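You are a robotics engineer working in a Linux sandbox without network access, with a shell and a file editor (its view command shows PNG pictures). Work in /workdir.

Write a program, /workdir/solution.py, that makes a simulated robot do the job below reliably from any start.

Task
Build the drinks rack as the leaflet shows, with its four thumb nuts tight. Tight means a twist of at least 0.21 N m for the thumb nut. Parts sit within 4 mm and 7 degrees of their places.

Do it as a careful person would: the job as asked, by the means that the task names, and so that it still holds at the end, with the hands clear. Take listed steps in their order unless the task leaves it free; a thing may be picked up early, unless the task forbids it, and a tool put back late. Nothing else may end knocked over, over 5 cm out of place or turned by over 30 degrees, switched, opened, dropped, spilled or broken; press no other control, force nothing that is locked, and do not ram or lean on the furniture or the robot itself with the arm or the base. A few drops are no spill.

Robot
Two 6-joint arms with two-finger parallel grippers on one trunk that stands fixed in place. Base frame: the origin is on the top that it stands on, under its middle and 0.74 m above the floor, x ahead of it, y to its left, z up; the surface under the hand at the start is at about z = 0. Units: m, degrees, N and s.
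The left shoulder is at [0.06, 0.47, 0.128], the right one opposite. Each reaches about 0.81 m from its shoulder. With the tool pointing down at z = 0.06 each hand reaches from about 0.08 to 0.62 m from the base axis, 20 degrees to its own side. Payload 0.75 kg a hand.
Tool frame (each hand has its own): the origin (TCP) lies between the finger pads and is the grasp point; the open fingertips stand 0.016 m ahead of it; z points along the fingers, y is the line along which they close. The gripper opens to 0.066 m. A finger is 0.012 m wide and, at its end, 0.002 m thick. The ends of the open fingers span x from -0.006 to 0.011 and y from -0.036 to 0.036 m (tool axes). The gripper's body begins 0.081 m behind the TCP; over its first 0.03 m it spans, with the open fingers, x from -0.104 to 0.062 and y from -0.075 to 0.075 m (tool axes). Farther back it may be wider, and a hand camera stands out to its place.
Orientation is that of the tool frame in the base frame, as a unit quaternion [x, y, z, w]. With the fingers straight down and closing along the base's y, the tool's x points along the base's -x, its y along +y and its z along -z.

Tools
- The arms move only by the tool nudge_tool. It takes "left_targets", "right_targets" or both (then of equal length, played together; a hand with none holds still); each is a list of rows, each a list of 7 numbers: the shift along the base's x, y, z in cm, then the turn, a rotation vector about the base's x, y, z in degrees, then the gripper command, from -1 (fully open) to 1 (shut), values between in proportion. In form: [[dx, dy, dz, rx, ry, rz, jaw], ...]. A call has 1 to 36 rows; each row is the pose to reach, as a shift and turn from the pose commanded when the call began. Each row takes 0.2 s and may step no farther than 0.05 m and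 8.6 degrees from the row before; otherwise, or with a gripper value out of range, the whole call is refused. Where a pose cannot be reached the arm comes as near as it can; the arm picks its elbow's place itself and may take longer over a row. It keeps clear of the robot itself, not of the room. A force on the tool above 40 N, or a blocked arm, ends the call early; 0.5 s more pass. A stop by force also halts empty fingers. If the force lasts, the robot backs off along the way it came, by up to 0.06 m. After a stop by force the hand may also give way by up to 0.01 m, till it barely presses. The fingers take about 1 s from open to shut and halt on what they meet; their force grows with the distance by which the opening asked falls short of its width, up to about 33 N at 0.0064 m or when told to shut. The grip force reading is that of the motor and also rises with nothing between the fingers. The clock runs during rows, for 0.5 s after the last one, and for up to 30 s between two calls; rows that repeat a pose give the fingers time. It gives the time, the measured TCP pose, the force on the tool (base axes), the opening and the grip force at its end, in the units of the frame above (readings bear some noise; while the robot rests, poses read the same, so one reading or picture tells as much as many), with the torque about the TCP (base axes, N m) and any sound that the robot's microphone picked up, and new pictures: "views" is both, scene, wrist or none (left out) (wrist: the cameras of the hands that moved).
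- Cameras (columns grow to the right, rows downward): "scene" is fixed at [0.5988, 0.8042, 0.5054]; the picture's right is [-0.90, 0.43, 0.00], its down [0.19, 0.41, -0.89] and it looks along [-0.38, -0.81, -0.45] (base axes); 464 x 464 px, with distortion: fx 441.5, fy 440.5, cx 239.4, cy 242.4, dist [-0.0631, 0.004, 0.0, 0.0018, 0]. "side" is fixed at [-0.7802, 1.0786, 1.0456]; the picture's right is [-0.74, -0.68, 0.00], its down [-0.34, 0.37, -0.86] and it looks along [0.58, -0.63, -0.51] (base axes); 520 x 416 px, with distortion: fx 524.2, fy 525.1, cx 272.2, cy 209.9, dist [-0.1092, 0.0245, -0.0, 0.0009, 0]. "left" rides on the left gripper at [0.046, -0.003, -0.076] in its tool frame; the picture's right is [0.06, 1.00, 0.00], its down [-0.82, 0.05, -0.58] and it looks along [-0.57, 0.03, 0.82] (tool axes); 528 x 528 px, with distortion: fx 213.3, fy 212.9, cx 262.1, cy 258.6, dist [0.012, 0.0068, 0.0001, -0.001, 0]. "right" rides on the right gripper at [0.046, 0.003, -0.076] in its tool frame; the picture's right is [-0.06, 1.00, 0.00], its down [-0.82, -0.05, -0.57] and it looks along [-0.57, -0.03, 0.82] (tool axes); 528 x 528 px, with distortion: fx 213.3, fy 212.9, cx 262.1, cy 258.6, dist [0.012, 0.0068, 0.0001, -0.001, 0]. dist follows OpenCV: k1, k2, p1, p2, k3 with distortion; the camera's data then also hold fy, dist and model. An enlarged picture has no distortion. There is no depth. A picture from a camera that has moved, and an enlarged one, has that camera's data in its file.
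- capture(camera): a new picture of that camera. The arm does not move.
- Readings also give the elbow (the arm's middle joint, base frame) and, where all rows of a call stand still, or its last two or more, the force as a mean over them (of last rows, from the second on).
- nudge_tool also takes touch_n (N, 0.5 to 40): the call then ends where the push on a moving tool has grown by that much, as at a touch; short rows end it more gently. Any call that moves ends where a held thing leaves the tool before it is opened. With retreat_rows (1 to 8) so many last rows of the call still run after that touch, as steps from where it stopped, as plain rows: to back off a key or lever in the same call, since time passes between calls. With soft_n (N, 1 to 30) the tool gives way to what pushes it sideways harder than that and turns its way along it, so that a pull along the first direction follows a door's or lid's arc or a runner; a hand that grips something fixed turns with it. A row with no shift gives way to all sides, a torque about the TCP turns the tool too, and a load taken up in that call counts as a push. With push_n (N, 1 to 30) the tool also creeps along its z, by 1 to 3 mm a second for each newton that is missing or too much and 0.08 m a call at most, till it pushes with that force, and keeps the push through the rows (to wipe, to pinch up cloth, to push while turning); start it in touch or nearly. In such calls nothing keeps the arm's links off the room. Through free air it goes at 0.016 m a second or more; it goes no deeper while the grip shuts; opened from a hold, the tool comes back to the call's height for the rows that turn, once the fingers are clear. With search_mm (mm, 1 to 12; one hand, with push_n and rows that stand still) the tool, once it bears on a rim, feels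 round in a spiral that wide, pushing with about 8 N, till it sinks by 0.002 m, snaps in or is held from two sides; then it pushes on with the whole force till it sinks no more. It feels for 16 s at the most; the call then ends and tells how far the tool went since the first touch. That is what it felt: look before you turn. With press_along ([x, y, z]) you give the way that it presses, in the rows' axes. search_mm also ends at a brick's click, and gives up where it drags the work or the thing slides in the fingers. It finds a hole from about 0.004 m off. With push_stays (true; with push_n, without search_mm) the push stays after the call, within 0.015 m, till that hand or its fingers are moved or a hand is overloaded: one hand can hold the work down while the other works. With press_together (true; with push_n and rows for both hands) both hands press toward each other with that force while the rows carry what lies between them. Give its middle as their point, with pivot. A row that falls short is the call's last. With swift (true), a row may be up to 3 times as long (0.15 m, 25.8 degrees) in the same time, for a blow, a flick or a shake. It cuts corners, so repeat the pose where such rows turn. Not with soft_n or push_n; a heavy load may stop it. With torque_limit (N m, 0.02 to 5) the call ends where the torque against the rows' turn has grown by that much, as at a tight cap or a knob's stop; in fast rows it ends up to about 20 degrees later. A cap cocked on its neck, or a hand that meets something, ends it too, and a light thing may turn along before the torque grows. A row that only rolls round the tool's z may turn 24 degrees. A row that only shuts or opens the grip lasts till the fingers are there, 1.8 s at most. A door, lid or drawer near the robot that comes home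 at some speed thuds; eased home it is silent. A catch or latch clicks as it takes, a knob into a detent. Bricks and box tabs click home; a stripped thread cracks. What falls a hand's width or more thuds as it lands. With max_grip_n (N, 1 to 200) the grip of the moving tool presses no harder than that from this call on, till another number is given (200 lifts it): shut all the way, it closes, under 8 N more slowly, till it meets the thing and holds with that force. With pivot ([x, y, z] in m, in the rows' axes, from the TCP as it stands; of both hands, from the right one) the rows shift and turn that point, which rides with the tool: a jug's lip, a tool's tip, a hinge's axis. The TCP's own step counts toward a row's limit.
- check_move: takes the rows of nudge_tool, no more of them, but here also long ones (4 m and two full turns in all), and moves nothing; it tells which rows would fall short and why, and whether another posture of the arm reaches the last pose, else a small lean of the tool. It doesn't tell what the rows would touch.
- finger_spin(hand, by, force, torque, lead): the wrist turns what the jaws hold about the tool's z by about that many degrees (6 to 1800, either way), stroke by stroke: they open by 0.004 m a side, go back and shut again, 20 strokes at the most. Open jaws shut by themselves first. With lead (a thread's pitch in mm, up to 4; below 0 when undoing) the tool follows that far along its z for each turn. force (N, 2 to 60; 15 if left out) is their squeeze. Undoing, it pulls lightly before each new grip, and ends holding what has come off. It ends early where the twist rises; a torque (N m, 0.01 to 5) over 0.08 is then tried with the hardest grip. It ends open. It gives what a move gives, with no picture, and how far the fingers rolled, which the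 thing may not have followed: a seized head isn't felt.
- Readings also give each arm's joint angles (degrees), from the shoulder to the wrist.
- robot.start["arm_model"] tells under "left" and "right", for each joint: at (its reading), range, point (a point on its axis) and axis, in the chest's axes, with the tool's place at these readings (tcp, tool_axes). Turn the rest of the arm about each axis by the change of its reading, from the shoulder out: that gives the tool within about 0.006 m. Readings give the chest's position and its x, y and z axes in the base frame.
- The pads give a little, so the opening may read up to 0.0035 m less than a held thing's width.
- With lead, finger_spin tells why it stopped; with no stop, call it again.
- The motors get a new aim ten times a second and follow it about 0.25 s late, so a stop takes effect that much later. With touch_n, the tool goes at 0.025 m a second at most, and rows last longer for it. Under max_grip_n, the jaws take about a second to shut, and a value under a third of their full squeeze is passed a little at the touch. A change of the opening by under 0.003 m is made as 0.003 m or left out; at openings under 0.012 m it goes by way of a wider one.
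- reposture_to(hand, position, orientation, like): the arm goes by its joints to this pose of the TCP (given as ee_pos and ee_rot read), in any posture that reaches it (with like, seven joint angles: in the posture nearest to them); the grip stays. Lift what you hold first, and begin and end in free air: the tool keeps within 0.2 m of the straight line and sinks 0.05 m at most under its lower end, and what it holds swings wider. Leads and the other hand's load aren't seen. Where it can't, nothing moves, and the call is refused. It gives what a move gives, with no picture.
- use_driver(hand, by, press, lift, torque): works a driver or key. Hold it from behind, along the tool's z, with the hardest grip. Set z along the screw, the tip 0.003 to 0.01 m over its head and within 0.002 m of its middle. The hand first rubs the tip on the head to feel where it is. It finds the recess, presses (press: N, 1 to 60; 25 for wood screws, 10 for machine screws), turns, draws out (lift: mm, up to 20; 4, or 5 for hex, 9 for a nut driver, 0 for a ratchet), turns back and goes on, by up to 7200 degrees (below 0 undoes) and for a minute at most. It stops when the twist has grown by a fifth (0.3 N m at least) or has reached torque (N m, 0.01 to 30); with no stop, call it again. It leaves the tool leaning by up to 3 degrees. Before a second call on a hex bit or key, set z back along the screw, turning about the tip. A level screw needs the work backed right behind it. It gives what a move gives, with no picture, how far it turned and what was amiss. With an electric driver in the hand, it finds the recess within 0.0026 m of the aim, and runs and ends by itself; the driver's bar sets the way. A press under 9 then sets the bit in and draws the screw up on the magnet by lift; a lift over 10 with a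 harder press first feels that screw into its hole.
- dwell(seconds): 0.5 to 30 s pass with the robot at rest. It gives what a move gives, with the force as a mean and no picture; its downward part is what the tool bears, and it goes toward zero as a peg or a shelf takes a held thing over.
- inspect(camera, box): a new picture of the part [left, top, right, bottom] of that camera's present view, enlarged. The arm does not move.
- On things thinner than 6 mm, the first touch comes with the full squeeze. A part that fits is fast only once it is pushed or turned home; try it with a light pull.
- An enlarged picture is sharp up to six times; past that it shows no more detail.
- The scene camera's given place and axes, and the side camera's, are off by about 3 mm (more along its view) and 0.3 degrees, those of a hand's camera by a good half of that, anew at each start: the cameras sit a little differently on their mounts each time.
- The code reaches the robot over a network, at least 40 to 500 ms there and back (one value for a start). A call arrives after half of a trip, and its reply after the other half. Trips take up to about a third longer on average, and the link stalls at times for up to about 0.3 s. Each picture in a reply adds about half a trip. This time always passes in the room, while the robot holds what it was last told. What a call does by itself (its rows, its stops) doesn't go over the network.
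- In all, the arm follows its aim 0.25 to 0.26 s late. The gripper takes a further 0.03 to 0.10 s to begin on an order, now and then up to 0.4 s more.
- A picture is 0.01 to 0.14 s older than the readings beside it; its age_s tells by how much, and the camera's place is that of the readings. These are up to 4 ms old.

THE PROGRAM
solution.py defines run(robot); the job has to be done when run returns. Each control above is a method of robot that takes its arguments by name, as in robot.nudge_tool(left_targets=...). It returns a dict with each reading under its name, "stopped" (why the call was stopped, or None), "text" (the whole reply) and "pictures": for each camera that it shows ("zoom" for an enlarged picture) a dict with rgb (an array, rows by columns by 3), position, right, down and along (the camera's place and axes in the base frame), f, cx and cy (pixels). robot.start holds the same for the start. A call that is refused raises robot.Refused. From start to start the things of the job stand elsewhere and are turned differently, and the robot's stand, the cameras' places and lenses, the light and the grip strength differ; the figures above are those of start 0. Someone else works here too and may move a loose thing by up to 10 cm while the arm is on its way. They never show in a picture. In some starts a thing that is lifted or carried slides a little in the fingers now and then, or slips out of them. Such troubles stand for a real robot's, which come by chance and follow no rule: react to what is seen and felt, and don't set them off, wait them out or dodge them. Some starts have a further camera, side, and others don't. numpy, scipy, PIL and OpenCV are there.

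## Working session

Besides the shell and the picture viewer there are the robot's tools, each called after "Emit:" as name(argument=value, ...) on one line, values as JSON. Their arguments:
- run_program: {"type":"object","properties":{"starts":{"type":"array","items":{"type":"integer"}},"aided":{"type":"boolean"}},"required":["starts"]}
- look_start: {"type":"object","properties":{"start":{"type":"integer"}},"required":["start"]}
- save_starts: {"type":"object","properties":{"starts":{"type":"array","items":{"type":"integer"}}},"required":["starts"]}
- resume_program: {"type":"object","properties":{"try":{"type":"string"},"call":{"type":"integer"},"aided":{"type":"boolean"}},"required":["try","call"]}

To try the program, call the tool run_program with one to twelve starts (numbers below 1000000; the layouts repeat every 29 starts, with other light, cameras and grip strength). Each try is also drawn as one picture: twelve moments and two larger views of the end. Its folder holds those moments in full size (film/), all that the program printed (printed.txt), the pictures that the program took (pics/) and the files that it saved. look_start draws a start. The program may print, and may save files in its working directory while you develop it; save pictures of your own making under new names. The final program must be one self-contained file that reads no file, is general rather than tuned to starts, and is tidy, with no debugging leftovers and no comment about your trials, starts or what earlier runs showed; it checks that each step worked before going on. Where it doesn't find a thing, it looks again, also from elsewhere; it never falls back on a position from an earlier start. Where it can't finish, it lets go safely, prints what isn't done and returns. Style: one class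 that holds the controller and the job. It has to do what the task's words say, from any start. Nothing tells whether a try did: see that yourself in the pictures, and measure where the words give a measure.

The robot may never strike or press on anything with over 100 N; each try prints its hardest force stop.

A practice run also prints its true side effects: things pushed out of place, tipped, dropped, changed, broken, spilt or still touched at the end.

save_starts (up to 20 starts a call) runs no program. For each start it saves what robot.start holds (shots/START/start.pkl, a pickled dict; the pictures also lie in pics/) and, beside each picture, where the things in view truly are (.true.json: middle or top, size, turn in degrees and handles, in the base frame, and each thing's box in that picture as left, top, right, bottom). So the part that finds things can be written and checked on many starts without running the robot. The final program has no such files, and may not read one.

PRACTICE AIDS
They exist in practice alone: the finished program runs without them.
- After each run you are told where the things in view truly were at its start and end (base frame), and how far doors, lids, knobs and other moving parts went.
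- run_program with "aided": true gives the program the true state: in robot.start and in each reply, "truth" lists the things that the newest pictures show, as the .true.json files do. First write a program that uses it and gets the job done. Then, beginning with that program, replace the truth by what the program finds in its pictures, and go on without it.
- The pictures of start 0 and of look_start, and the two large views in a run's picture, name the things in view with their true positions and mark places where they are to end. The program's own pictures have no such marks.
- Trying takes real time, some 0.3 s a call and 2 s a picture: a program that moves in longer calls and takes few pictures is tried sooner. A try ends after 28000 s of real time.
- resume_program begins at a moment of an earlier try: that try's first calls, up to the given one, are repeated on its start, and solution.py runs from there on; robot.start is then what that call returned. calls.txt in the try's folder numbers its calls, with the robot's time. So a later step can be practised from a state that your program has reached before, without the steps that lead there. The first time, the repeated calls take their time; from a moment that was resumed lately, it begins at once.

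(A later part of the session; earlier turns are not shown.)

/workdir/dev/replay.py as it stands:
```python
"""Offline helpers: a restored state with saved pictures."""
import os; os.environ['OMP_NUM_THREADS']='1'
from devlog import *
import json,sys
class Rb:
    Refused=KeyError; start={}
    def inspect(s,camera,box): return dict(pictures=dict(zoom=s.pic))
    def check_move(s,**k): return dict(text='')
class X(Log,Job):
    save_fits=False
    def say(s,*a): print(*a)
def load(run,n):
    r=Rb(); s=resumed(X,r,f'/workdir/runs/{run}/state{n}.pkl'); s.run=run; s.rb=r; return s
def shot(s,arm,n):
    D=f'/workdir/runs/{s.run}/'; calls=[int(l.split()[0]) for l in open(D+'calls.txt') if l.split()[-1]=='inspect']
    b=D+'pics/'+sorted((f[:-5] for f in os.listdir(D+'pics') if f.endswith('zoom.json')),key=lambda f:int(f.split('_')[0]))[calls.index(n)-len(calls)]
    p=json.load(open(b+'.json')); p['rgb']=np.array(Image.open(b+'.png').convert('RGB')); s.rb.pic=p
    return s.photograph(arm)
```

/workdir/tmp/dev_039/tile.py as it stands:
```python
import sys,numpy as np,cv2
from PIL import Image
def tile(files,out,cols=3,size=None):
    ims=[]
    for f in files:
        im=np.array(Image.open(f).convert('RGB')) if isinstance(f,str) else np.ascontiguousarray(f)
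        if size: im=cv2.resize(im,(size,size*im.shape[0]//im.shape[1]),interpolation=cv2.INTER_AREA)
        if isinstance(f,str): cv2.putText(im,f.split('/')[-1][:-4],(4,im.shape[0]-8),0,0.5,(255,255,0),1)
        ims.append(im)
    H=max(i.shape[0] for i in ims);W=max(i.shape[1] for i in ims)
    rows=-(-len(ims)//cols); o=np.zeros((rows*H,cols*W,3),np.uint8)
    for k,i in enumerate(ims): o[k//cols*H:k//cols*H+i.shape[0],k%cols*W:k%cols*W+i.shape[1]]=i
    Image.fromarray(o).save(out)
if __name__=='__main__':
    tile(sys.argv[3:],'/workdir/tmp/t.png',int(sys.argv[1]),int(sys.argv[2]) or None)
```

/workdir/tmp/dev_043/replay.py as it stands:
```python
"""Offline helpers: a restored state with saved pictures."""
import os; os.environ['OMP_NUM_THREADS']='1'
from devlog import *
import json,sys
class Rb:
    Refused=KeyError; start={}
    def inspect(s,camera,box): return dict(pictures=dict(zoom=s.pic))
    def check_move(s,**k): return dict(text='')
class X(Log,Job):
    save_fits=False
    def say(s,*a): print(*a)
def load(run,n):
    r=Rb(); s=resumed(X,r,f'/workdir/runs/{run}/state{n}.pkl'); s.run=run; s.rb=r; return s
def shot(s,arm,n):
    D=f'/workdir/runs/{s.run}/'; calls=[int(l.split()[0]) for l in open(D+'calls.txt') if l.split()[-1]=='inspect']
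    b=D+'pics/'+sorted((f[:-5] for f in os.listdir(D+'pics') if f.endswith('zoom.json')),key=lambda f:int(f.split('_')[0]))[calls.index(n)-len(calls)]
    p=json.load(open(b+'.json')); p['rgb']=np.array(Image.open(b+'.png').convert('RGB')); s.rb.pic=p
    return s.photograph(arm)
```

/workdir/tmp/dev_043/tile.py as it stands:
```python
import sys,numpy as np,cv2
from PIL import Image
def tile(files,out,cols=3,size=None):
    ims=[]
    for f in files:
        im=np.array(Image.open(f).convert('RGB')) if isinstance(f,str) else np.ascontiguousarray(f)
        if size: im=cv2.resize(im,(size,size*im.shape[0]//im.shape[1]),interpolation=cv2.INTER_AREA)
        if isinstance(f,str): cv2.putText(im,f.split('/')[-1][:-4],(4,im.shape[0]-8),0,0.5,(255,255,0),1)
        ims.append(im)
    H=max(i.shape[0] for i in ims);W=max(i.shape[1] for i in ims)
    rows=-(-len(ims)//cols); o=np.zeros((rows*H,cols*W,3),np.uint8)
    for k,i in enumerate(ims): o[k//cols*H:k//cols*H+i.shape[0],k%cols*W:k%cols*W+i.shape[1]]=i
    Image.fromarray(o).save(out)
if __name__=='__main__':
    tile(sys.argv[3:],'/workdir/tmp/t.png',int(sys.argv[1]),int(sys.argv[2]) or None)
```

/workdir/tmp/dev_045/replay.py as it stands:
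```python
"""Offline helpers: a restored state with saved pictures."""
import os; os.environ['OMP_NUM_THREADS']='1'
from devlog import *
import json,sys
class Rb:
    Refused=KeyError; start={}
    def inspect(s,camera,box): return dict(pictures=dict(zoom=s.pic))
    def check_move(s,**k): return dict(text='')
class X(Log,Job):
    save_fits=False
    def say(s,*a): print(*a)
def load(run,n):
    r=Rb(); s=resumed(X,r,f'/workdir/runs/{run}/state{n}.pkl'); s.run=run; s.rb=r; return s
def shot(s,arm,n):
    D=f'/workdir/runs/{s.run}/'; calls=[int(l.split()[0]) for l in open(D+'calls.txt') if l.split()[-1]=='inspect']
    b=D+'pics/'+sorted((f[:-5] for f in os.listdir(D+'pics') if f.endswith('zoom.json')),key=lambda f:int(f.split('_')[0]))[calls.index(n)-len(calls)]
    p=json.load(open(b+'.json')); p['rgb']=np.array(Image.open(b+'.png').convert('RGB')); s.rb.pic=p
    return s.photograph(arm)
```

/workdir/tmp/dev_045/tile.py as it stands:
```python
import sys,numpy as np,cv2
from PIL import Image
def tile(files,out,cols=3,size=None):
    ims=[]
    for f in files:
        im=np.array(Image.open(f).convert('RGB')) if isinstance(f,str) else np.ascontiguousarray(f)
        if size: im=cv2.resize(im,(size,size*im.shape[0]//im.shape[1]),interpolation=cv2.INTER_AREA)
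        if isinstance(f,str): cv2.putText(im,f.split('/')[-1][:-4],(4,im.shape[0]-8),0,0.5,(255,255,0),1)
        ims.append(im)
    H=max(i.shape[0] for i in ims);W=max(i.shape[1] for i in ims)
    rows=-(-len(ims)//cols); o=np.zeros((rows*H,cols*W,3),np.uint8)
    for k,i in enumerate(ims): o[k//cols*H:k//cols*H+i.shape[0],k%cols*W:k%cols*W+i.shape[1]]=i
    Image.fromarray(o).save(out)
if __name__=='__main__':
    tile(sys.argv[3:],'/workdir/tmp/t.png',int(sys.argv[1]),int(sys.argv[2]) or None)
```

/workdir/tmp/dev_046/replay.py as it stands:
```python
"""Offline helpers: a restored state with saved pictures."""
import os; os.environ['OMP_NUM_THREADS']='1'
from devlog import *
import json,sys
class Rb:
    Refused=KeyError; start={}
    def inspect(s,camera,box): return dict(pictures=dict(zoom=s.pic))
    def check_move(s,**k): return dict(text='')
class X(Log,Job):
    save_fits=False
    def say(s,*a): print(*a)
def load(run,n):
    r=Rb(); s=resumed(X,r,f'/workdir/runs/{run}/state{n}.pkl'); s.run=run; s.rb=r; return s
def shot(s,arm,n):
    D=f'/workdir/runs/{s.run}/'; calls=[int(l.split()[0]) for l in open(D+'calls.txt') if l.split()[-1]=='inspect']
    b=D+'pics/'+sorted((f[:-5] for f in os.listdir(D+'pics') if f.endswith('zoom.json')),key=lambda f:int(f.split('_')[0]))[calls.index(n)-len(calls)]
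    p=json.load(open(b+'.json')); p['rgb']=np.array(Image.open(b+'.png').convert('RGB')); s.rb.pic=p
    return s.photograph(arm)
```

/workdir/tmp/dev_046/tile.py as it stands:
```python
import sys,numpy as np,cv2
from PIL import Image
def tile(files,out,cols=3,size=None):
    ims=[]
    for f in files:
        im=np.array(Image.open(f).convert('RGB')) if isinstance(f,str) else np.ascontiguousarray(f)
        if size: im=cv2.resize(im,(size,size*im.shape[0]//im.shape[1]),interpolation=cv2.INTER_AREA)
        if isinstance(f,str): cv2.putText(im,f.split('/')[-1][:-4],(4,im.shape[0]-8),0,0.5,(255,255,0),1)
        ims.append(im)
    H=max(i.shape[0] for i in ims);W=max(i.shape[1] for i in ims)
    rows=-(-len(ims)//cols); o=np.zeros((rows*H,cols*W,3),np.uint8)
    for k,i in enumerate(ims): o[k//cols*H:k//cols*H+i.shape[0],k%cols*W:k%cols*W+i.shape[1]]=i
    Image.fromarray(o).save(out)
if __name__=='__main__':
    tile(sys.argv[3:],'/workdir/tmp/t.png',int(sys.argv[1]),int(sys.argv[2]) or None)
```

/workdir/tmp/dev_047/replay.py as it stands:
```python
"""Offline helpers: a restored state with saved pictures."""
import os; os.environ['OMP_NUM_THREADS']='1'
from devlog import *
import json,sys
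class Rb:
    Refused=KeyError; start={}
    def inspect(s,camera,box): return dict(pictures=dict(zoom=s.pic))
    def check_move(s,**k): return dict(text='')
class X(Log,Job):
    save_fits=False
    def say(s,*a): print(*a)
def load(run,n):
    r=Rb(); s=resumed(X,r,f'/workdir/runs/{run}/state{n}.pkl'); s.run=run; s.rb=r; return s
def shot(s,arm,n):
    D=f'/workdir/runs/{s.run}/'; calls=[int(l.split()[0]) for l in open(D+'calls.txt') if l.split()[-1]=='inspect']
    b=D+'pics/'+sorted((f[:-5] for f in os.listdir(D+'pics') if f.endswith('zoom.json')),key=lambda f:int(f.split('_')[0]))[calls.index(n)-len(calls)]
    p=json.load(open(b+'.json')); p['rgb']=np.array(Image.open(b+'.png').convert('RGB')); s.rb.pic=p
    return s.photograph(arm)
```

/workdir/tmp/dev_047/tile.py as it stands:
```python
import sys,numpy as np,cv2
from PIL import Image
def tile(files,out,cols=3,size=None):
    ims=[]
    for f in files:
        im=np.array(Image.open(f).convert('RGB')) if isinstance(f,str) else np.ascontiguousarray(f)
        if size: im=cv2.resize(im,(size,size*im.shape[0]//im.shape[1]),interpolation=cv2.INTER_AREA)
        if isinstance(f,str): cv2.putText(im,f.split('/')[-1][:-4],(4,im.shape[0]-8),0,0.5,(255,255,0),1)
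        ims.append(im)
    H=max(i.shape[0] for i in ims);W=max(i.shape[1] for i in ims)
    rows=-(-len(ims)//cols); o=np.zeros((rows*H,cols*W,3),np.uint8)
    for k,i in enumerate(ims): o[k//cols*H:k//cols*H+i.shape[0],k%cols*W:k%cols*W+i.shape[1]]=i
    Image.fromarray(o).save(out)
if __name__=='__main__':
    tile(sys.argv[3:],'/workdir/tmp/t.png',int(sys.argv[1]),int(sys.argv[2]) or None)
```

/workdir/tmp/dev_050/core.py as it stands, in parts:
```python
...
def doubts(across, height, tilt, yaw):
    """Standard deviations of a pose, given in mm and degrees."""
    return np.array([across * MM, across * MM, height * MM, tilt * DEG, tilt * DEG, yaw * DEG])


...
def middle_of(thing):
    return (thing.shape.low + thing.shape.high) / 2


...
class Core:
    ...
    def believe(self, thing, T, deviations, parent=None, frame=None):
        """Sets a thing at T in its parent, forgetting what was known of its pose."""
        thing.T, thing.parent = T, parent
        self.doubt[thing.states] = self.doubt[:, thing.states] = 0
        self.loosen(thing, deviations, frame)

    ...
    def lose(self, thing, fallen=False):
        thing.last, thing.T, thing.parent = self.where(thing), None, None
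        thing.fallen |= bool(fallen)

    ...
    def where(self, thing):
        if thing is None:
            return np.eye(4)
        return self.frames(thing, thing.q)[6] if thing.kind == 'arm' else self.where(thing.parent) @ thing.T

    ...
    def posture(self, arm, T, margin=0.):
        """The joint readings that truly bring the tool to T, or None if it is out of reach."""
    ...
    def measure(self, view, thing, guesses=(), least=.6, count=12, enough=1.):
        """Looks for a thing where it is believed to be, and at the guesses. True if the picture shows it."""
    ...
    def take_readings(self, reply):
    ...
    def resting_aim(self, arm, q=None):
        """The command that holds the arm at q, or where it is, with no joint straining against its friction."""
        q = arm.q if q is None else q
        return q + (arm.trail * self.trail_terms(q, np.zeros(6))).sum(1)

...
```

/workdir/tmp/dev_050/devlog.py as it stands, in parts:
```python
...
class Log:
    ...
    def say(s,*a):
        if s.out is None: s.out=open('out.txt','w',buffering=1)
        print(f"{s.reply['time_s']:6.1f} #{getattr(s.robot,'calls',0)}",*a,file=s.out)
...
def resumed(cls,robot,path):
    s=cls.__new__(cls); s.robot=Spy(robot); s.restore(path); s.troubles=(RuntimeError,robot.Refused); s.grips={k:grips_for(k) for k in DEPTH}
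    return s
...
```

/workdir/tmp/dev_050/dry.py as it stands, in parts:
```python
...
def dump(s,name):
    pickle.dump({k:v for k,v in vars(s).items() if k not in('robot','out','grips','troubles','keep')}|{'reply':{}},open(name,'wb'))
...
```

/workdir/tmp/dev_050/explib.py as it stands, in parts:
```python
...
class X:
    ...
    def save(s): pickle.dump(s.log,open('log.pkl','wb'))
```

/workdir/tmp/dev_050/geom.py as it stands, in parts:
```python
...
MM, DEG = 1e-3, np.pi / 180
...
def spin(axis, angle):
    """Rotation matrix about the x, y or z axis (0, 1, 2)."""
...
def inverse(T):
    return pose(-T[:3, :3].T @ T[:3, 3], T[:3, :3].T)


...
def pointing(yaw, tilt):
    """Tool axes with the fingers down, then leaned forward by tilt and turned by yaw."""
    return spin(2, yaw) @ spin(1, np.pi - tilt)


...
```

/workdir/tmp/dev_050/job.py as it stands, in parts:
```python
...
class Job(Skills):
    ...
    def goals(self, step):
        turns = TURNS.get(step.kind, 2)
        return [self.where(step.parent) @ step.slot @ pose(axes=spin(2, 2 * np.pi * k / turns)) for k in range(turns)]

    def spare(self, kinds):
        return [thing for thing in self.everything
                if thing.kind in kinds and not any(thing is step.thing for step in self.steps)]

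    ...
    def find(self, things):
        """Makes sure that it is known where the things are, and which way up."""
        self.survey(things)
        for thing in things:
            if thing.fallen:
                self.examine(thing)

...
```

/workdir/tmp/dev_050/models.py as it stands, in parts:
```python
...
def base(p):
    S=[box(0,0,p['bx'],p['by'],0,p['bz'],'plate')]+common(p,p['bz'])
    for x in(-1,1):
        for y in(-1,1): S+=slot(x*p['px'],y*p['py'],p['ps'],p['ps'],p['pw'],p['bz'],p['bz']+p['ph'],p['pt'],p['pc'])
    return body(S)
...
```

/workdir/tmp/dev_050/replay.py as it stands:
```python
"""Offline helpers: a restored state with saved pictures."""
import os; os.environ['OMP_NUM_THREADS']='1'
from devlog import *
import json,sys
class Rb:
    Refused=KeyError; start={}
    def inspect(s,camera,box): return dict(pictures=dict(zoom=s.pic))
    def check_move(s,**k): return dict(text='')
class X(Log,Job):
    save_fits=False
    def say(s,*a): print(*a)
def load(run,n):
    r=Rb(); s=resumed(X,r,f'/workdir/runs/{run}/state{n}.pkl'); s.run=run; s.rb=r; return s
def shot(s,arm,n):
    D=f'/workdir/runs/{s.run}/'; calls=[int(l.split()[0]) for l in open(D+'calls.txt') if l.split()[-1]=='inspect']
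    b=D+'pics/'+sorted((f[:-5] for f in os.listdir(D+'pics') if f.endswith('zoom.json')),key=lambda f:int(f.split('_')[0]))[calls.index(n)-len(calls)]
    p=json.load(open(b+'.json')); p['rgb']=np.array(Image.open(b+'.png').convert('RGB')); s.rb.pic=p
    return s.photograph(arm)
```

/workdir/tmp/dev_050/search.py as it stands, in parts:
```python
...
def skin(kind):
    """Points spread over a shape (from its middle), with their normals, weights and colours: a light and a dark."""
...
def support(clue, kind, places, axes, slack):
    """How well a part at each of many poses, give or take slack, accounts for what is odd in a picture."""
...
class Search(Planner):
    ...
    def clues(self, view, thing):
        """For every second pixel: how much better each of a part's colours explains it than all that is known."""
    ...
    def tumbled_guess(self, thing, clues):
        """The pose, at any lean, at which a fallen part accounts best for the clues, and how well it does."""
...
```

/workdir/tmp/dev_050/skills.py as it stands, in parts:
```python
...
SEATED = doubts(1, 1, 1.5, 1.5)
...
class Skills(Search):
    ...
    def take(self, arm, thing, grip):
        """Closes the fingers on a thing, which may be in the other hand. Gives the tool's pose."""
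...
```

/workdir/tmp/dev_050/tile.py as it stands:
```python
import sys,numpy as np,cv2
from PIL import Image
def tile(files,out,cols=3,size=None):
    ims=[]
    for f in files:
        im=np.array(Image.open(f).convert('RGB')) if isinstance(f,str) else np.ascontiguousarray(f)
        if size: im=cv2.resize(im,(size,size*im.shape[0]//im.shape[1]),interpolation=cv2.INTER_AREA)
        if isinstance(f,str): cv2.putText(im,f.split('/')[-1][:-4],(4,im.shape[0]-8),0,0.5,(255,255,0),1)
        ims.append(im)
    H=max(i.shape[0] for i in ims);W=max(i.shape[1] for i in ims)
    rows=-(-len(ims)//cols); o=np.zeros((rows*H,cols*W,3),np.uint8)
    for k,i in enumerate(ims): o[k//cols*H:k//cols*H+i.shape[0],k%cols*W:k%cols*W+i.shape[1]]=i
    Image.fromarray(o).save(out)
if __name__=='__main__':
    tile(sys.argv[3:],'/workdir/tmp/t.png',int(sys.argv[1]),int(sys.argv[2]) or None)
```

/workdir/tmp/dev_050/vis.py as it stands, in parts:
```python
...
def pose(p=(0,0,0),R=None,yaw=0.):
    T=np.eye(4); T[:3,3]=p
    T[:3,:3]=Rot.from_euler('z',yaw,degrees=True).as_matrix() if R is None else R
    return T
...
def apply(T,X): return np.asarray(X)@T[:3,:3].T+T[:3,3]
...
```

View /workdir/tmp/t.png

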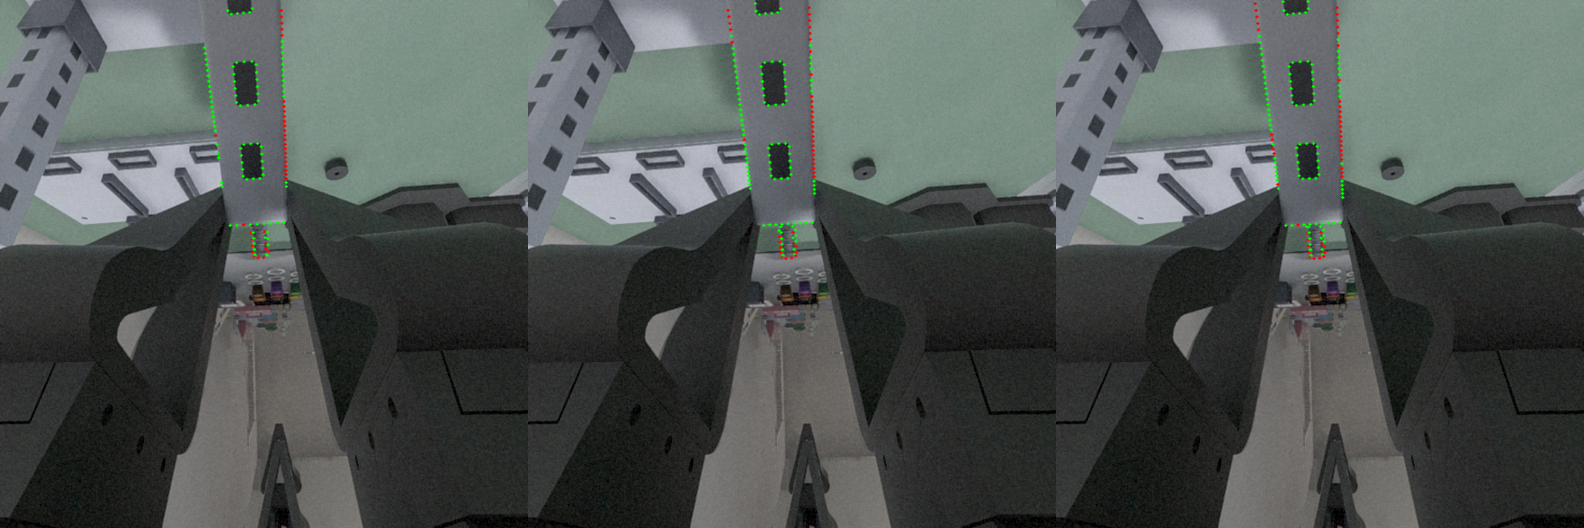

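```bash
cd /workdir && cat > /tmp/tail.py <<'E'
def run(robot):
    s=resumed(X,robot,'/workdir/runs/051_start226/state274.pkl'); s.offset=0
    s.take_readings(robot.start)
    for a in s.arms: a.aim=None; a.lost=True; a.opening=a.width; a.rest=s.resting_aim(a)
    step=next(st for st in s.steps if not st.done)
    plans=[(s.plan(t,s.goals(step)),t) for t in s.spare(['post'])]
    plan,post=min(plans,key=lambda e:e[0].cost); s.right.grip=plan.take.grip
    post.errand=Record(arm=s.right,parent=s.base,slot=inverse(s.base.T)@plan.place)
    s.believe(post,post.errand.slot,SEATED,s.base); s.lose(post,fallen=True)
    try:
        s.find([post]); s.save()
        s.peek(s.where(post)[:3,3],'lying',40)
    except Exception: s.say(traceback.format_exc()); s.save()
E
python3 dev/build.py debug /tmp/tail.py
```

```text
(no output)
```

Emit:
resume_program(try="050_start226", call=300, aided=true)

```text
start 226: the program ran to its end; ended at 605 s after 45 calls; force stops 0; side effects: none; picture: runs/052_start226/film.png
truly, at the start (base frame, m): upper deck middle [0.442, 0.311, 0.015], turned 0.0 degrees; rack post middle [0.495, -0.253, 0.091], turned -90.0 degrees; bay divider middle [0.295, -0.262, 0.033], turned -90.0 degrees; rack post middle [0.495, -0.311, 0.091], turned -90.0 degrees; bay divider middle [0.295, -0.314, 0.033], turned -90.0 degrees; rack post middle [0.495, -0.369, 0.091], turned -90.0 degrees; bay divider middle [0.295, -0.366, 0.033], turned -90.0 degrees; rack post middle [0.495, -0.427, 0.091], turned -90.0 degrees; bay divider middle [0.295, -0.418, 0.033], turned -90.0 degrees; red bay tag middle [0.197, -0.063, 0.015], turned 71.0 degrees; orange bay tag middle [0.128, 0.035, 0.015], turned 39.0 degrees; yellow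 bay tag middle [0.234, 0.386, 0.015], turned 0.0 degrees; green bay tag middle [0.246, 0.02, 0.015], turned 44.0 degrees; blue bay tag middle [0.147, -0.121, 0.015], turned 78.0 degrees; purple bay tag middle [0.482, -0.035, 0.015], turned 141.0 degrees; drinks sign middle [0.405, -0.34, 0.038], turned -90.0 degrees
truly, at the end (base frame, m): upper deck middle [0.442, 0.311, 0.015], turned 0.0 degrees; rack post middle [0.332, 0.087, 0.033], turned 156.0 degrees; bay divider middle [0.295, -0.262, 0.033], turned -90.0 degrees; rack post middle [0.416, 0.13, 0.101], turned 90.0 degrees; bay divider middle [0.295, -0.314, 0.033], turned -90.0 degrees; rack post middle [0.495, -0.369, 0.091], turned -90.0 degrees; bay divider middle [0.362, -0.058, 0.043], turned -90.0 degrees; rack post middle [0.495, -0.427, 0.091], turned -90.0 degrees; bay divider middle [0.362, 0.026, 0.043], turned -90.0 degrees; red bay tag middle [0.197, -0.063, 0.015], turned 71.0 degrees; orange bay tag middle [0.128, 0.035, 0.015], turned 39.0 degrees; yellow bay tag middle [0.234, 0.386, 0.015], turned 0.0 degrees; green bay tag middle [0.291, 0.071, 0.033], turned 90.0 degrees; blue bay tag middle [0.297, -0.015, 0.033], turned 90.0 degrees; purple bay tag middle [0.297, -0.101, 0.033], turned 90.0 degrees; drinks sign middle [0.405, -0.34, 0.038], turned -90.0 degrees
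```

```bash
cd /workdir && cp tmp/final_050.py solution.py; tail -12 runs/052_start226/out.txt | cut -c1-160; ls runs/052_start226 | grep -v fit; python3 dev/tile.py 2 600 runs/052_start226/lying.png $(ls runs/052_start226/fit*.jpg | tail -1)
```

```text
 604.7 #45 Traceback (most recent call last):
  File "solution.py", line 2440, in run
    s.find([post]); s.save()
    ~~~~~~^^^^^^^^
  File "solution.py", line 2209, in find
    self.examine(thing)
    ~~~~~~~~~~~~^^^^^^^
  File "solution.py", line 1822, in examine
    raise RuntimeError(f'the {name_of(thing)} is not where it seemed to be')
RuntimeError: the post is not where it seemed to be

 604.7 #45 SAVED 45
calls.txt
film
film.png
out.txt
pics
printed.txt
solution.py
state45.pklTraceback (most recent call last):
  File "/workdir/dev/tile.py", line 15, in <module>
    tile(sys.argv[3:],'/workdir/tmp/t.png',int(sys.argv[1]),int(sys.argv[2]) or None)
    ~~~~^^^^^^^^^^^^^^^^^^^^^^^^^^^^^^^^^^^^^^^^^^^^^^^^^^^^^^^^^^^^^^^^^^^^^^^^^^^^^
  File "/workdir/dev/tile.py", line 6, in tile
    im=np.array(Image.open(f).convert('RGB')) if isinstance(f,str) else np.ascontiguousarray(f)
                ~~~~~~~~~~^^^
    fp = builtins.open(filename, "rb")
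FileNotFoundError: [Errno 2] No such file or directory: 'runs/052_start226/lying.png'
```

View /workdir/tmp/t.png

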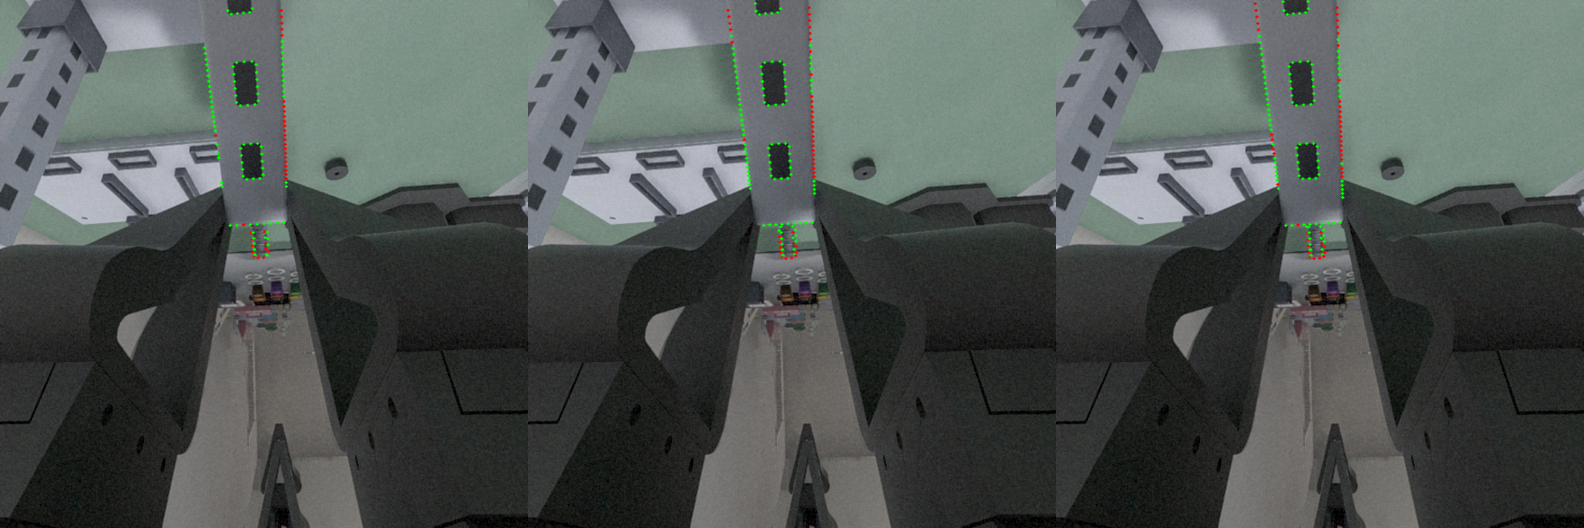

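```bash
cd /workdir && grep -v "base score\|tray score\|deck score" runs/052_start226/out.txt | cut -c1-160 | head -70; ls runs/052_start226/ runs/052_start226/pics | head -60
```

```text
 473.1 #5   pic96 left post score 0.24 n 368 surprise 3.4 [ -1.61 -14.62 -13.49  -6.52   1.44   0.87] REJECT
 473.1 #5   pic96 left post score 0.42 n 355 surprise 3.1 [  5.65 -11.   -12.19  -7.76  -2.9   -1.79] REJECT
 473.1 #5   pic96 left post score 0.49 n 451 surprise 3.1 [ 3.8  -7.48 -6.19 -1.43  3.93  0.65] REJECT
 473.1 #5   pic96 left post score 0.20 n 332 surprise 2.8 [-5.88 -9.6  -8.92 -6.88  2.27 -0.11] REJECT
 483.8 #8   pic97 right post score 0.15 n 293 surprise 2.0 [ 4.85 -5.18 -6.58 -3.85 -1.76 -1.35] REJECT
 483.8 #8   pic97 right post score 0.22 n 254 surprise 1.5 [ 3.71 -2.39 -5.86 -1.4  -1.92 -2.16] REJECT
 483.8 #8   pic97 right post score 0.16 n 241 surprise 1.3 [ 3.45 -0.4   2.35 -0.89 -0.48 -2.51] REJECT
 483.8 #8   pic97 right post score 0.18 n 281 surprise 1.8 [ 2.68 -2.33 -4.6  -2.53  0.4   2.04] REJECT
 494.5 #11   tumbled post 1 0.041 [ 392.83 -112.44   58.45] [-0.32  0.76  0.56]
 505.4 #14   tumbled post 2 0.021 [ 337.47 -207.16   81.42] [ 0.2  -0.98 -0.06]
 505.4 #15   pic100 right post score 0.48 n 25 surprise 2.6 [-9.42 -8.83  0.6  -3.28  3.12 -0.54] REJECT
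 505.4 #15   pic100 right post score 0.33 n 60 surprise 1.2 [-1.8  -4.45  4.59  4.1   0.88 -1.13] REJECT
 505.4 #15   pic100 right post score 0.50 n 50 surprise 1.6 [-3.51 -0.49  0.03  2.45  4.68  2.98] REJECT
 505.4 #15   pic100 right post score 0.31 n 51 surprise 1.9 [-1.34  8.51  2.35 -0.92  2.34  4.19] REJECT
 505.4 #15   pic100 right post score 0.56 n 25 surprise 1.8 [-1.23  6.68  0.85  1.73 -0.74  1.37] REJECT
 505.4 #15   pic100 right post score 0.41 n 51 surprise 1.0 [-2.58  0.03  2.29 -0.08  0.39  1.38] REJECT
 516.4 #18   tumbled post 1 0.037 [410.08 461.41  75.72] [-0.72  0.25  0.65]
 524.9 #20   tumbled post 2 0.048 [489.08 476.73 142.39] [ 0.89  0.33 -0.31]
 524.9 #21   pic103 left post score 0.53 n 312 surprise 2.3 [ -1.8    0.68 -12.06  -3.66 -10.11  -2.61] REJECT
 524.9 #21   pic103 left post score 0.37 n 382 surprise 1.7 [ 2.86 -0.18  4.04 -3.92 -5.44 -1.97] REJECT
 524.9 #21   pic103 left post score 0.41 n 349 surprise 2.0 [-2.3  -1.94  5.59 -2.92 -7.58 -2.  ] REJECT
 524.9 #21   pic103 left post score 0.43 n 298 surprise 2.0 [ 1.18 -0.71  9.53 -1.63 -8.73 -2.16] REJECT
 524.9 #21   pic103 left post score 0.51 n 276 surprise 2.1 [  0.57   1.86 -11.39  -3.65  -9.25  -2.32] REJECT
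 524.9 #21   pic103 left post score 0.48 n 363 surprise 2.1 [ -0.69   0.54 -10.63  -4.49  -8.3   -2.43] REJECT
 532.3 #23   tumbled post 3 0.04 [492.96 481.83 214.68] [-0.96 -0.24  0.14]
 532.3 #24   pic105 left post score 0.50 n 274 surprise 2.7 [-4.83  4.25 -4.4   8.68  1.71  7.4 ] REJECT
 532.3 #24   pic105 left post score 0.41 n 164 surprise 3.6 [-2.04  3.26  5.2   1.31  0.03  6.29] REJECT
 532.3 #24   pic105 left post score 0.38 n 159 surprise 4.1 [-4.15  4.36  6.37  1.57  0.3   6.32] REJECT
 532.3 #24   pic105 left post score 0.22 n 157 surprise 3.2 [-0.15  7.81  4.91 -2.19 -1.91  2.3 ] REJECT
 532.3 #24   pic105 left post score 0.47 n 118 surprise 1.5 [-3.53  9.83 -5.92 -1.62  2.9   6.56] REJECT
 532.3 #24   pic105 left post score 0.49 n 307 surprise 2.9 [-3.24  2.84 -6.16  8.55  2.62  7.46] REJECT
 541.5 #26   tumbled post 4 0.001 [509.48 373.45  89.03] [ 0.24 -0.21 -0.95]
 541.5 #27   pic107 left post score 0.05 n 624 surprise 3.1 [10.45 -9.98 -8.74 -9.37  2.96 -2.12] REJECT
 541.5 #27   pic107 left post score 0.05 n 473 surprise 1.2 [10.12 -2.45  0.56 -0.81 -3.39 -3.55] REJECT
 541.5 #27   pic107 left post score 0.05 n 412 surprise 1.4 [10.37 -2.24  1.3  -1.52 -5.99 -2.19] REJECT
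 549.4 #29   tumbled post 1 0.023 [250.24  90.82 116.31] [-0.82 -0.39  0.42]
 554.5 #31   tumbled post 1 0.008 [281.13  80.29 142.5 ] [ 0.14 -0.3  -0.94]
 560.6 #33   tumbled post 1 0.019 [422.86 107.19  84.02] [-0.24  0.29  0.93]
 565.5 #35   tumbled post 1 0.053 [-108.53  -79.62   65.61] [ 0.83 -0.46 -0.31]
 578.5 #38   tumbled post 2 0.056 [-71.51 -75.37  63.82] [0.   0.79 0.61]
 578.5 #39   pic113 right post score 0.20 n 299 surprise 1.5 [-3.58 -1.61  0.97  0.12 -2.89  4.63] REJECT
 578.5 #39   pic113 right post score 0.20 n 297 surprise 2.3 [-0.84  1.52 -1.14 -0.7  -2.83  4.48] REJECT
 578.5 #39   pic113 right post score 0.17 n 314 surprise 2.7 [-1.41 -2.53 -1.93 -1.96 -2.61  4.33] REJECT
 578.5 #39   pic113 right post score 0.16 n 274 surprise 3.1 [-2.89 -2.45 -3.39 -1.19 -3.42  3.9 ] REJECT
 578.5 #39   pic113 right post score 0.19 n 256 surprise 1.2 [-4.76 -0.34 -2.   -1.73 -2.54  4.48] REJECT
 578.5 #39   pic113 right post score 0.19 n 321 surprise 1.9 [-1.8   3.42 -1.67 -3.14 -3.8   3.29] REJECT
 588.5 #41   tumbled post 3 0.027 [303.6  500.43  26.76] [ 0.56 -0.82  0.14]
 588.5 #42   pic115 right post score 0.77 n 103 surprise 2.2 [-0.63 11.75  2.41 -0.95  1.05 -3.42] 
 588.5 #42   pic115 right post score 0.52 n 65 surprise 4.4 [ 7.71  6.86 -6.1   1.81  2.33 -3.35] REJECT
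 588.5 #42   pic115 right post score 0.55 n 138 surprise 0.9 [-0.33 -6.62 -1.21  0.33  0.63 -3.13] REJECT
 588.5 #42   pic115 right post score 0.11 n 117 surprise 0.9 [-0.45  1.16  2.83  0.91 -1.98 -0.71] REJECT
 588.5 #42   pic115 right post score 0.72 n 75 surprise 2.4 [ 2.93 11.67 -0.63 -1.47  0.12 -3.43] 
 588.5 #42   pic115 right post score 0.72 n 117 surprise 1.8 [ 2.33  9.58 -0.28 -1.24  0.27 -3.33] 
 588.5 #42 FOUND post [306.63 503.09  36.53] [ 0.58 -0.79  0.19]
 588.5 #42   TRUTH post est-true [-109.37  373.09  -64.47] yaw 35.0 tilt 78.8 0
 604.7 #45   pic116 left post score 0.03 n 385 surprise 1.4 [ 3.07  5.    5.19  1.06  4.41 -4.64] REJECT
 604.7 #45 Traceback (most recent call last):
  File "solution.py", line 2440, in run
    s.find([post]); s.save()
    ~~~~~~^^^^^^^^
  File "solution.py", line 2209, in find
    self.examine(thing)
    ~~~~~~~~~~~~^^^^^^^
  File "solution.py", line 1822, in examine
    raise RuntimeError(f'the {name_of(thing)} is not where it seemed to be')
RuntimeError: the post is not where it seemed to be

 604.7 #45 SAVED 45
runs/052_start226/:
calls.txt
film
film.png
fit096.jpg
fit097.jpg
fit098.jpg
fit099.jpg
fit100.jpg
fit101.jpg
fit102.jpg
fit103.jpg
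fit104.jpg
fit105.jpg
fit106.jpg
fit107.jpg
fit108.jpg
fit109.jpg
fit110.jpg
fit111.jpg
fit112.jpg
fit113.jpg
fit114.jpg
fit115.jpg
fit116.jpg
out.txt
pics
printed.txt
solution.py
state45.pkl

runs/052_start226/pics:
340_zoom.json
340_zoom.png
345_zoom.json
345_zoom.png
349_zoom.json
349_zoom.png
352_zoom.json
352_zoom.png
355_zoom.json
355_zoom.png
356_zoom.json
356_zoom.png
360_zoom.json
360_zoom.png
362_zoom.json
362_zoom.png
363_zoom.json
363_zoom.png
365_zoom.json
365_zoom.png
366_zoom.json
366_zoom.png
369_zoom.json
369_zoom.png
370_zoom.json
370_zoom.png
372_zoom.json
372_zoom.png
```

```bash
cd /workdir && R=runs/052_start226; python3 dev/tile.py 3 520 $R/fit096.jpg $R/fit097.jpg $R/fit098.jpg $R/fit101.jpg $R/fit108.jpg $R/fit110.jpg
```

```text
(no output)
```

View /workdir/tmp/t.png

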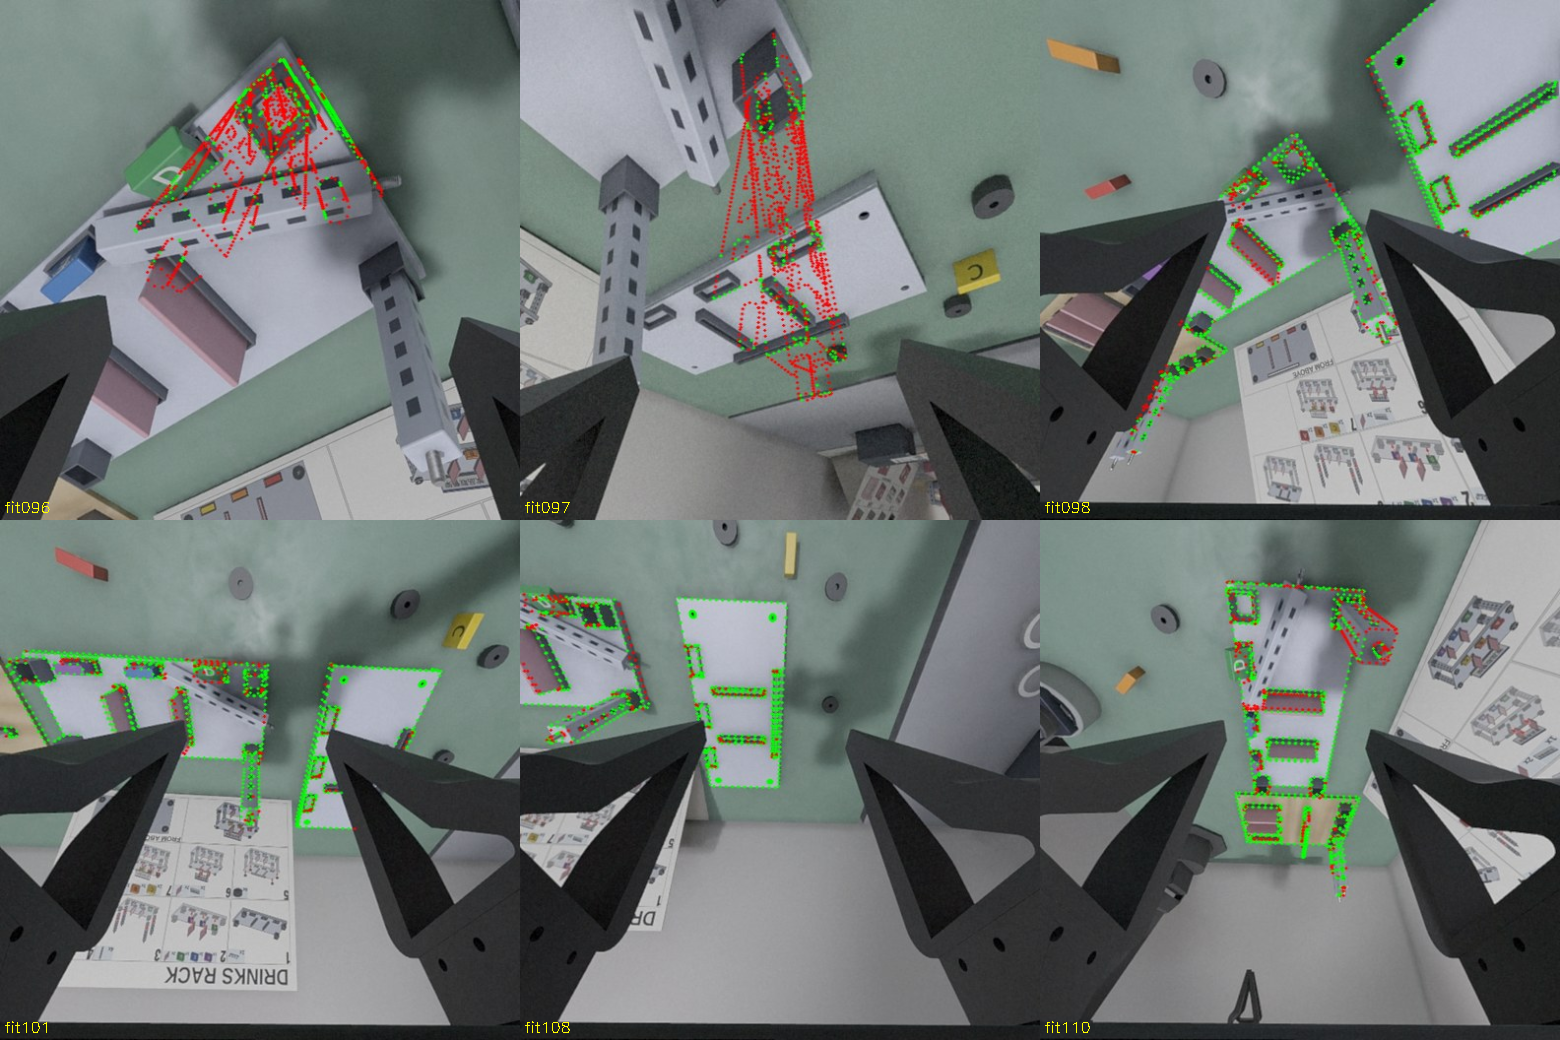

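```bash
cd /workdir && grep inspect runs/052_start226/calls.txt | tail -24 | awk '{printf "%s ",$1}'; echo; cat > /tmp/g2.py <<'E'
import sys; sys.path.insert(0,'/workdir/dev')
from replay import *
s=load('051_start226',274); s.run='052_start226'; s.say=lambda *a:None
step=next(st for st in s.steps if not st.done)
plans=[(s.plan(t,s.goals(step)),t) for t in s.spare(['post'])]
plan,post=min(plans,key=lambda e:e[0].cost); post.T=post.parent=None
s2=load('052_start226',45)
for a,b in zip(s.arms,s2.arms): a.width=.066; a.casts=b.casts
ims=[]; C=[]
for n,arm in ((305,s.left),(311,s.left),(318,s.left),(333,s.left)):
    s.right.q=s.posture(s.right, pose(s.right.shoulder + (.24, .03, .19), pointing(0, 0)))
    v=shot(s,arm,n); s.measure(v,s.base,count=100)
    c=s.clues(v,post); C.append((v,c))
    m=np.dstack([c.maps[...,0],c.maps[...,1],0*c.maps[...,0]])
    ims.append(np.vstack([cv2.resize(v.rgb,(420,420)),cv2.resize(np.uint8(255*m.clip(0,1)),(420,420),interpolation=cv2.INTER_NEAREST)]))
    T,sc=s.tumbled_guess(post,[c]); print(n,sc,apply(T,middle_of(post))*1000,T[:3,2])
Image.fromarray(np.hstack(ims)).save('/workdir/tmp/t.png')
pickle.dump(C,open('/tmp/C.pkl','wb'))
E
python3 /tmp/g2.py
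```

```text
295 296 300 305 308 311 314 315 318 320 321 323 324 326 327 329 331 333 335 338 339 341 342 345 
305 0.025374644 [293.4   89.39  84.89] [-0.16  0.25  0.95]
311 0.039870318 [ 338.68 -140.52   55.54] [-0.97 -0.22  0.14]
318 0.042666234 [403.95 463.97  99.26] [-0.84 -0.14  0.52]
333 0.017657602 [412.23 127.28 101.1 ] [-0.24  0.14  0.96]
```

View /workdir/tmp/t.png

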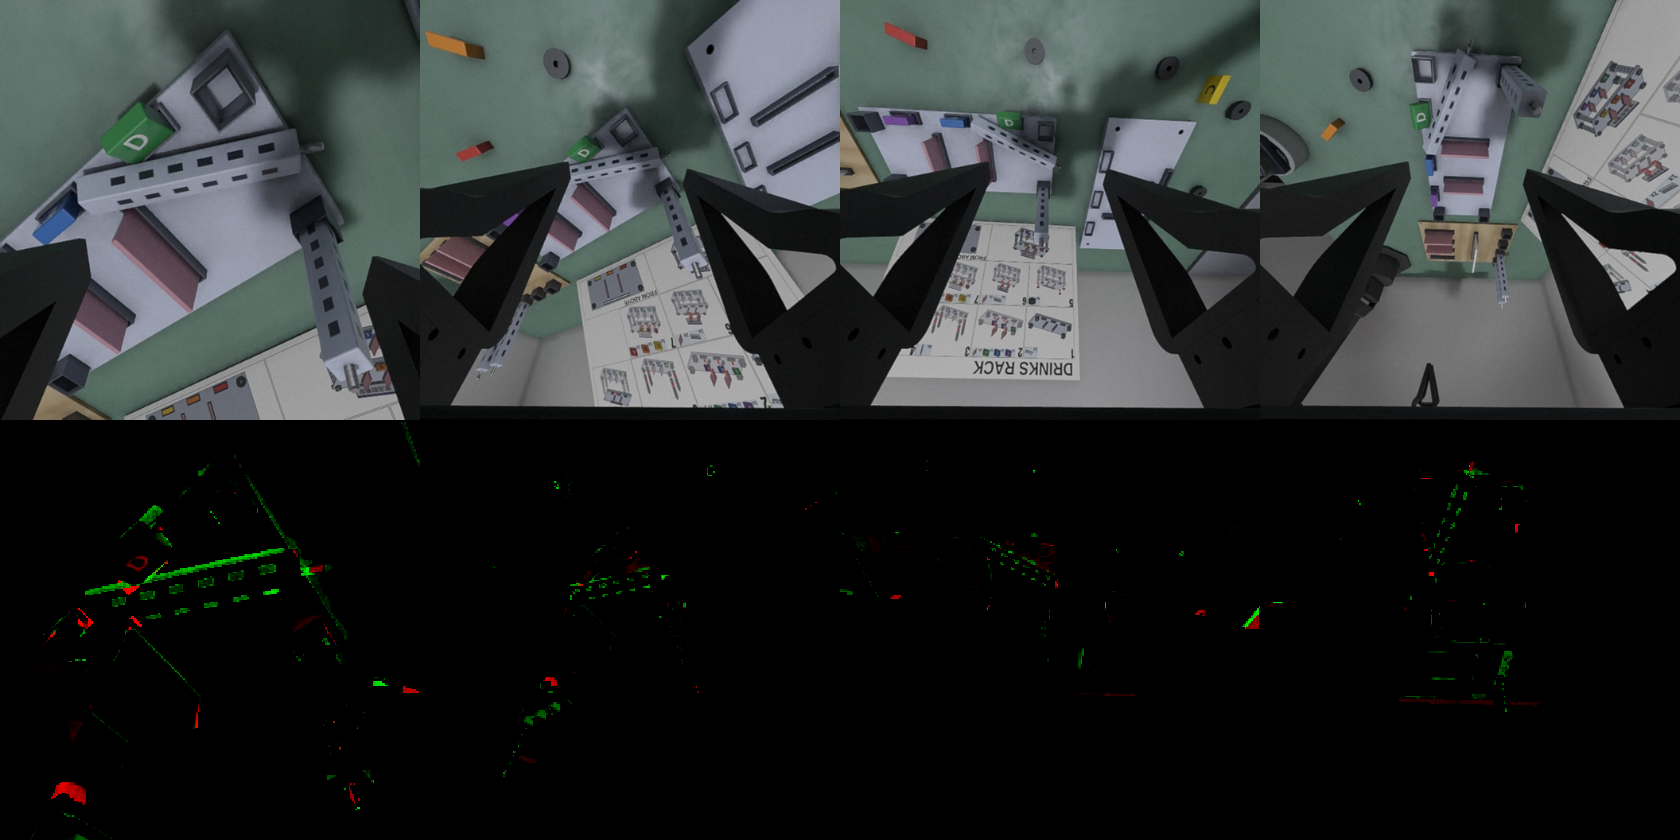

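```bash
cd /workdir && cat > /tmp/g3.py <<'E'
exec(open('/tmp/g2.py').read().split('ims=[]')[0])
s.right.q=s.posture(s.right, pose(s.right.shoulder + (.24, .03, .19), pointing(0, 0)))
v=shot(s,s.left,305); s.measure(v,s.base,count=100)
G=[pose((.327,.094,.034),spin(2,66*DEG)@spin(1,90*DEG)@spin(2,r*DEG))@pose(-middle_of(post)) for r in (20,35,45,55,70)]
s.believe(post,G[2],doubts(4,3,8,5)); s.say=print
print(s.measure(v,post,G)); T=post.T.copy(); print(T, apply(T,middle_of(post)))
np.save('/tmp/Tpost.npy',T)
s.say=lambda *a:None
post.T=None
for n in (305,311,318,333):
    v=shot(s,s.left,n); s.measure(v,s.base,count=100); c=s.clues(v,post)
    print(n,[round(float(support(c,'post',apply(T,middle_of(post))[None],T[None,:3,:3],sl)[0]),3) for sl in (.0002,.001,.002,.004)])
f=skin('post'); print(f.colours,[ (f.weights[f.group==g].sum(),(f.group==g).sum()) for g in (0,1)])
E
python3 /tmp/g3.py
```

```text
  pic96 left post score 0.93 n 181 surprise 1.4 [ -0.17  -0.37   1.82 -10.65   0.72   1.06] 
  pic96 left post score 0.93 n 228 surprise 1.3 [-0.12 -0.08  1.69  9.93 -2.17 -2.06] 
  pic96 left post score 0.93 n 181 surprise 0.3 [-0.18 -0.37  1.85 -1.09 -0.67 -0.44] 
  pic96 left post score 0.93 n 181 surprise 1.4 [ -0.17  -0.37   1.82 -10.65   0.72   1.06] 
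  pic96 left post score 0.45 n 230 surprise 0.8 [-0.48 -1.75  1.02 -5.61 -0.2   0.5 ] REJECT
  pic96 left post score 0.80 n 229 surprise 4.4 [ -0.17  -0.37   1.67 -34.22   4.33   4.89] 
True
[[-0.52 -0.75  0.41  0.29]
 [ 0.22  0.35  0.91  0.02]
 [-0.83  0.56 -0.02  0.03]
 [ 0.    0.    0.    1.  ]] [0.33 0.09 0.03]
305 [0.027, 0.005, 0.063, 0.117]
311 [-0.007, -0.023, -0.04, 0.03]
318 [-0.007, -0.025, -0.046, 0.042]
333 [0.01, -0.007, -0.026, 0.051]
[array([150., 150., 163.], dtype=float32), array([50., 50., 50.], dtype=float32)] [(np.float32(0.93805087), np.int64(140)), (np.float32(0.3464975), np.int64(140))]
```

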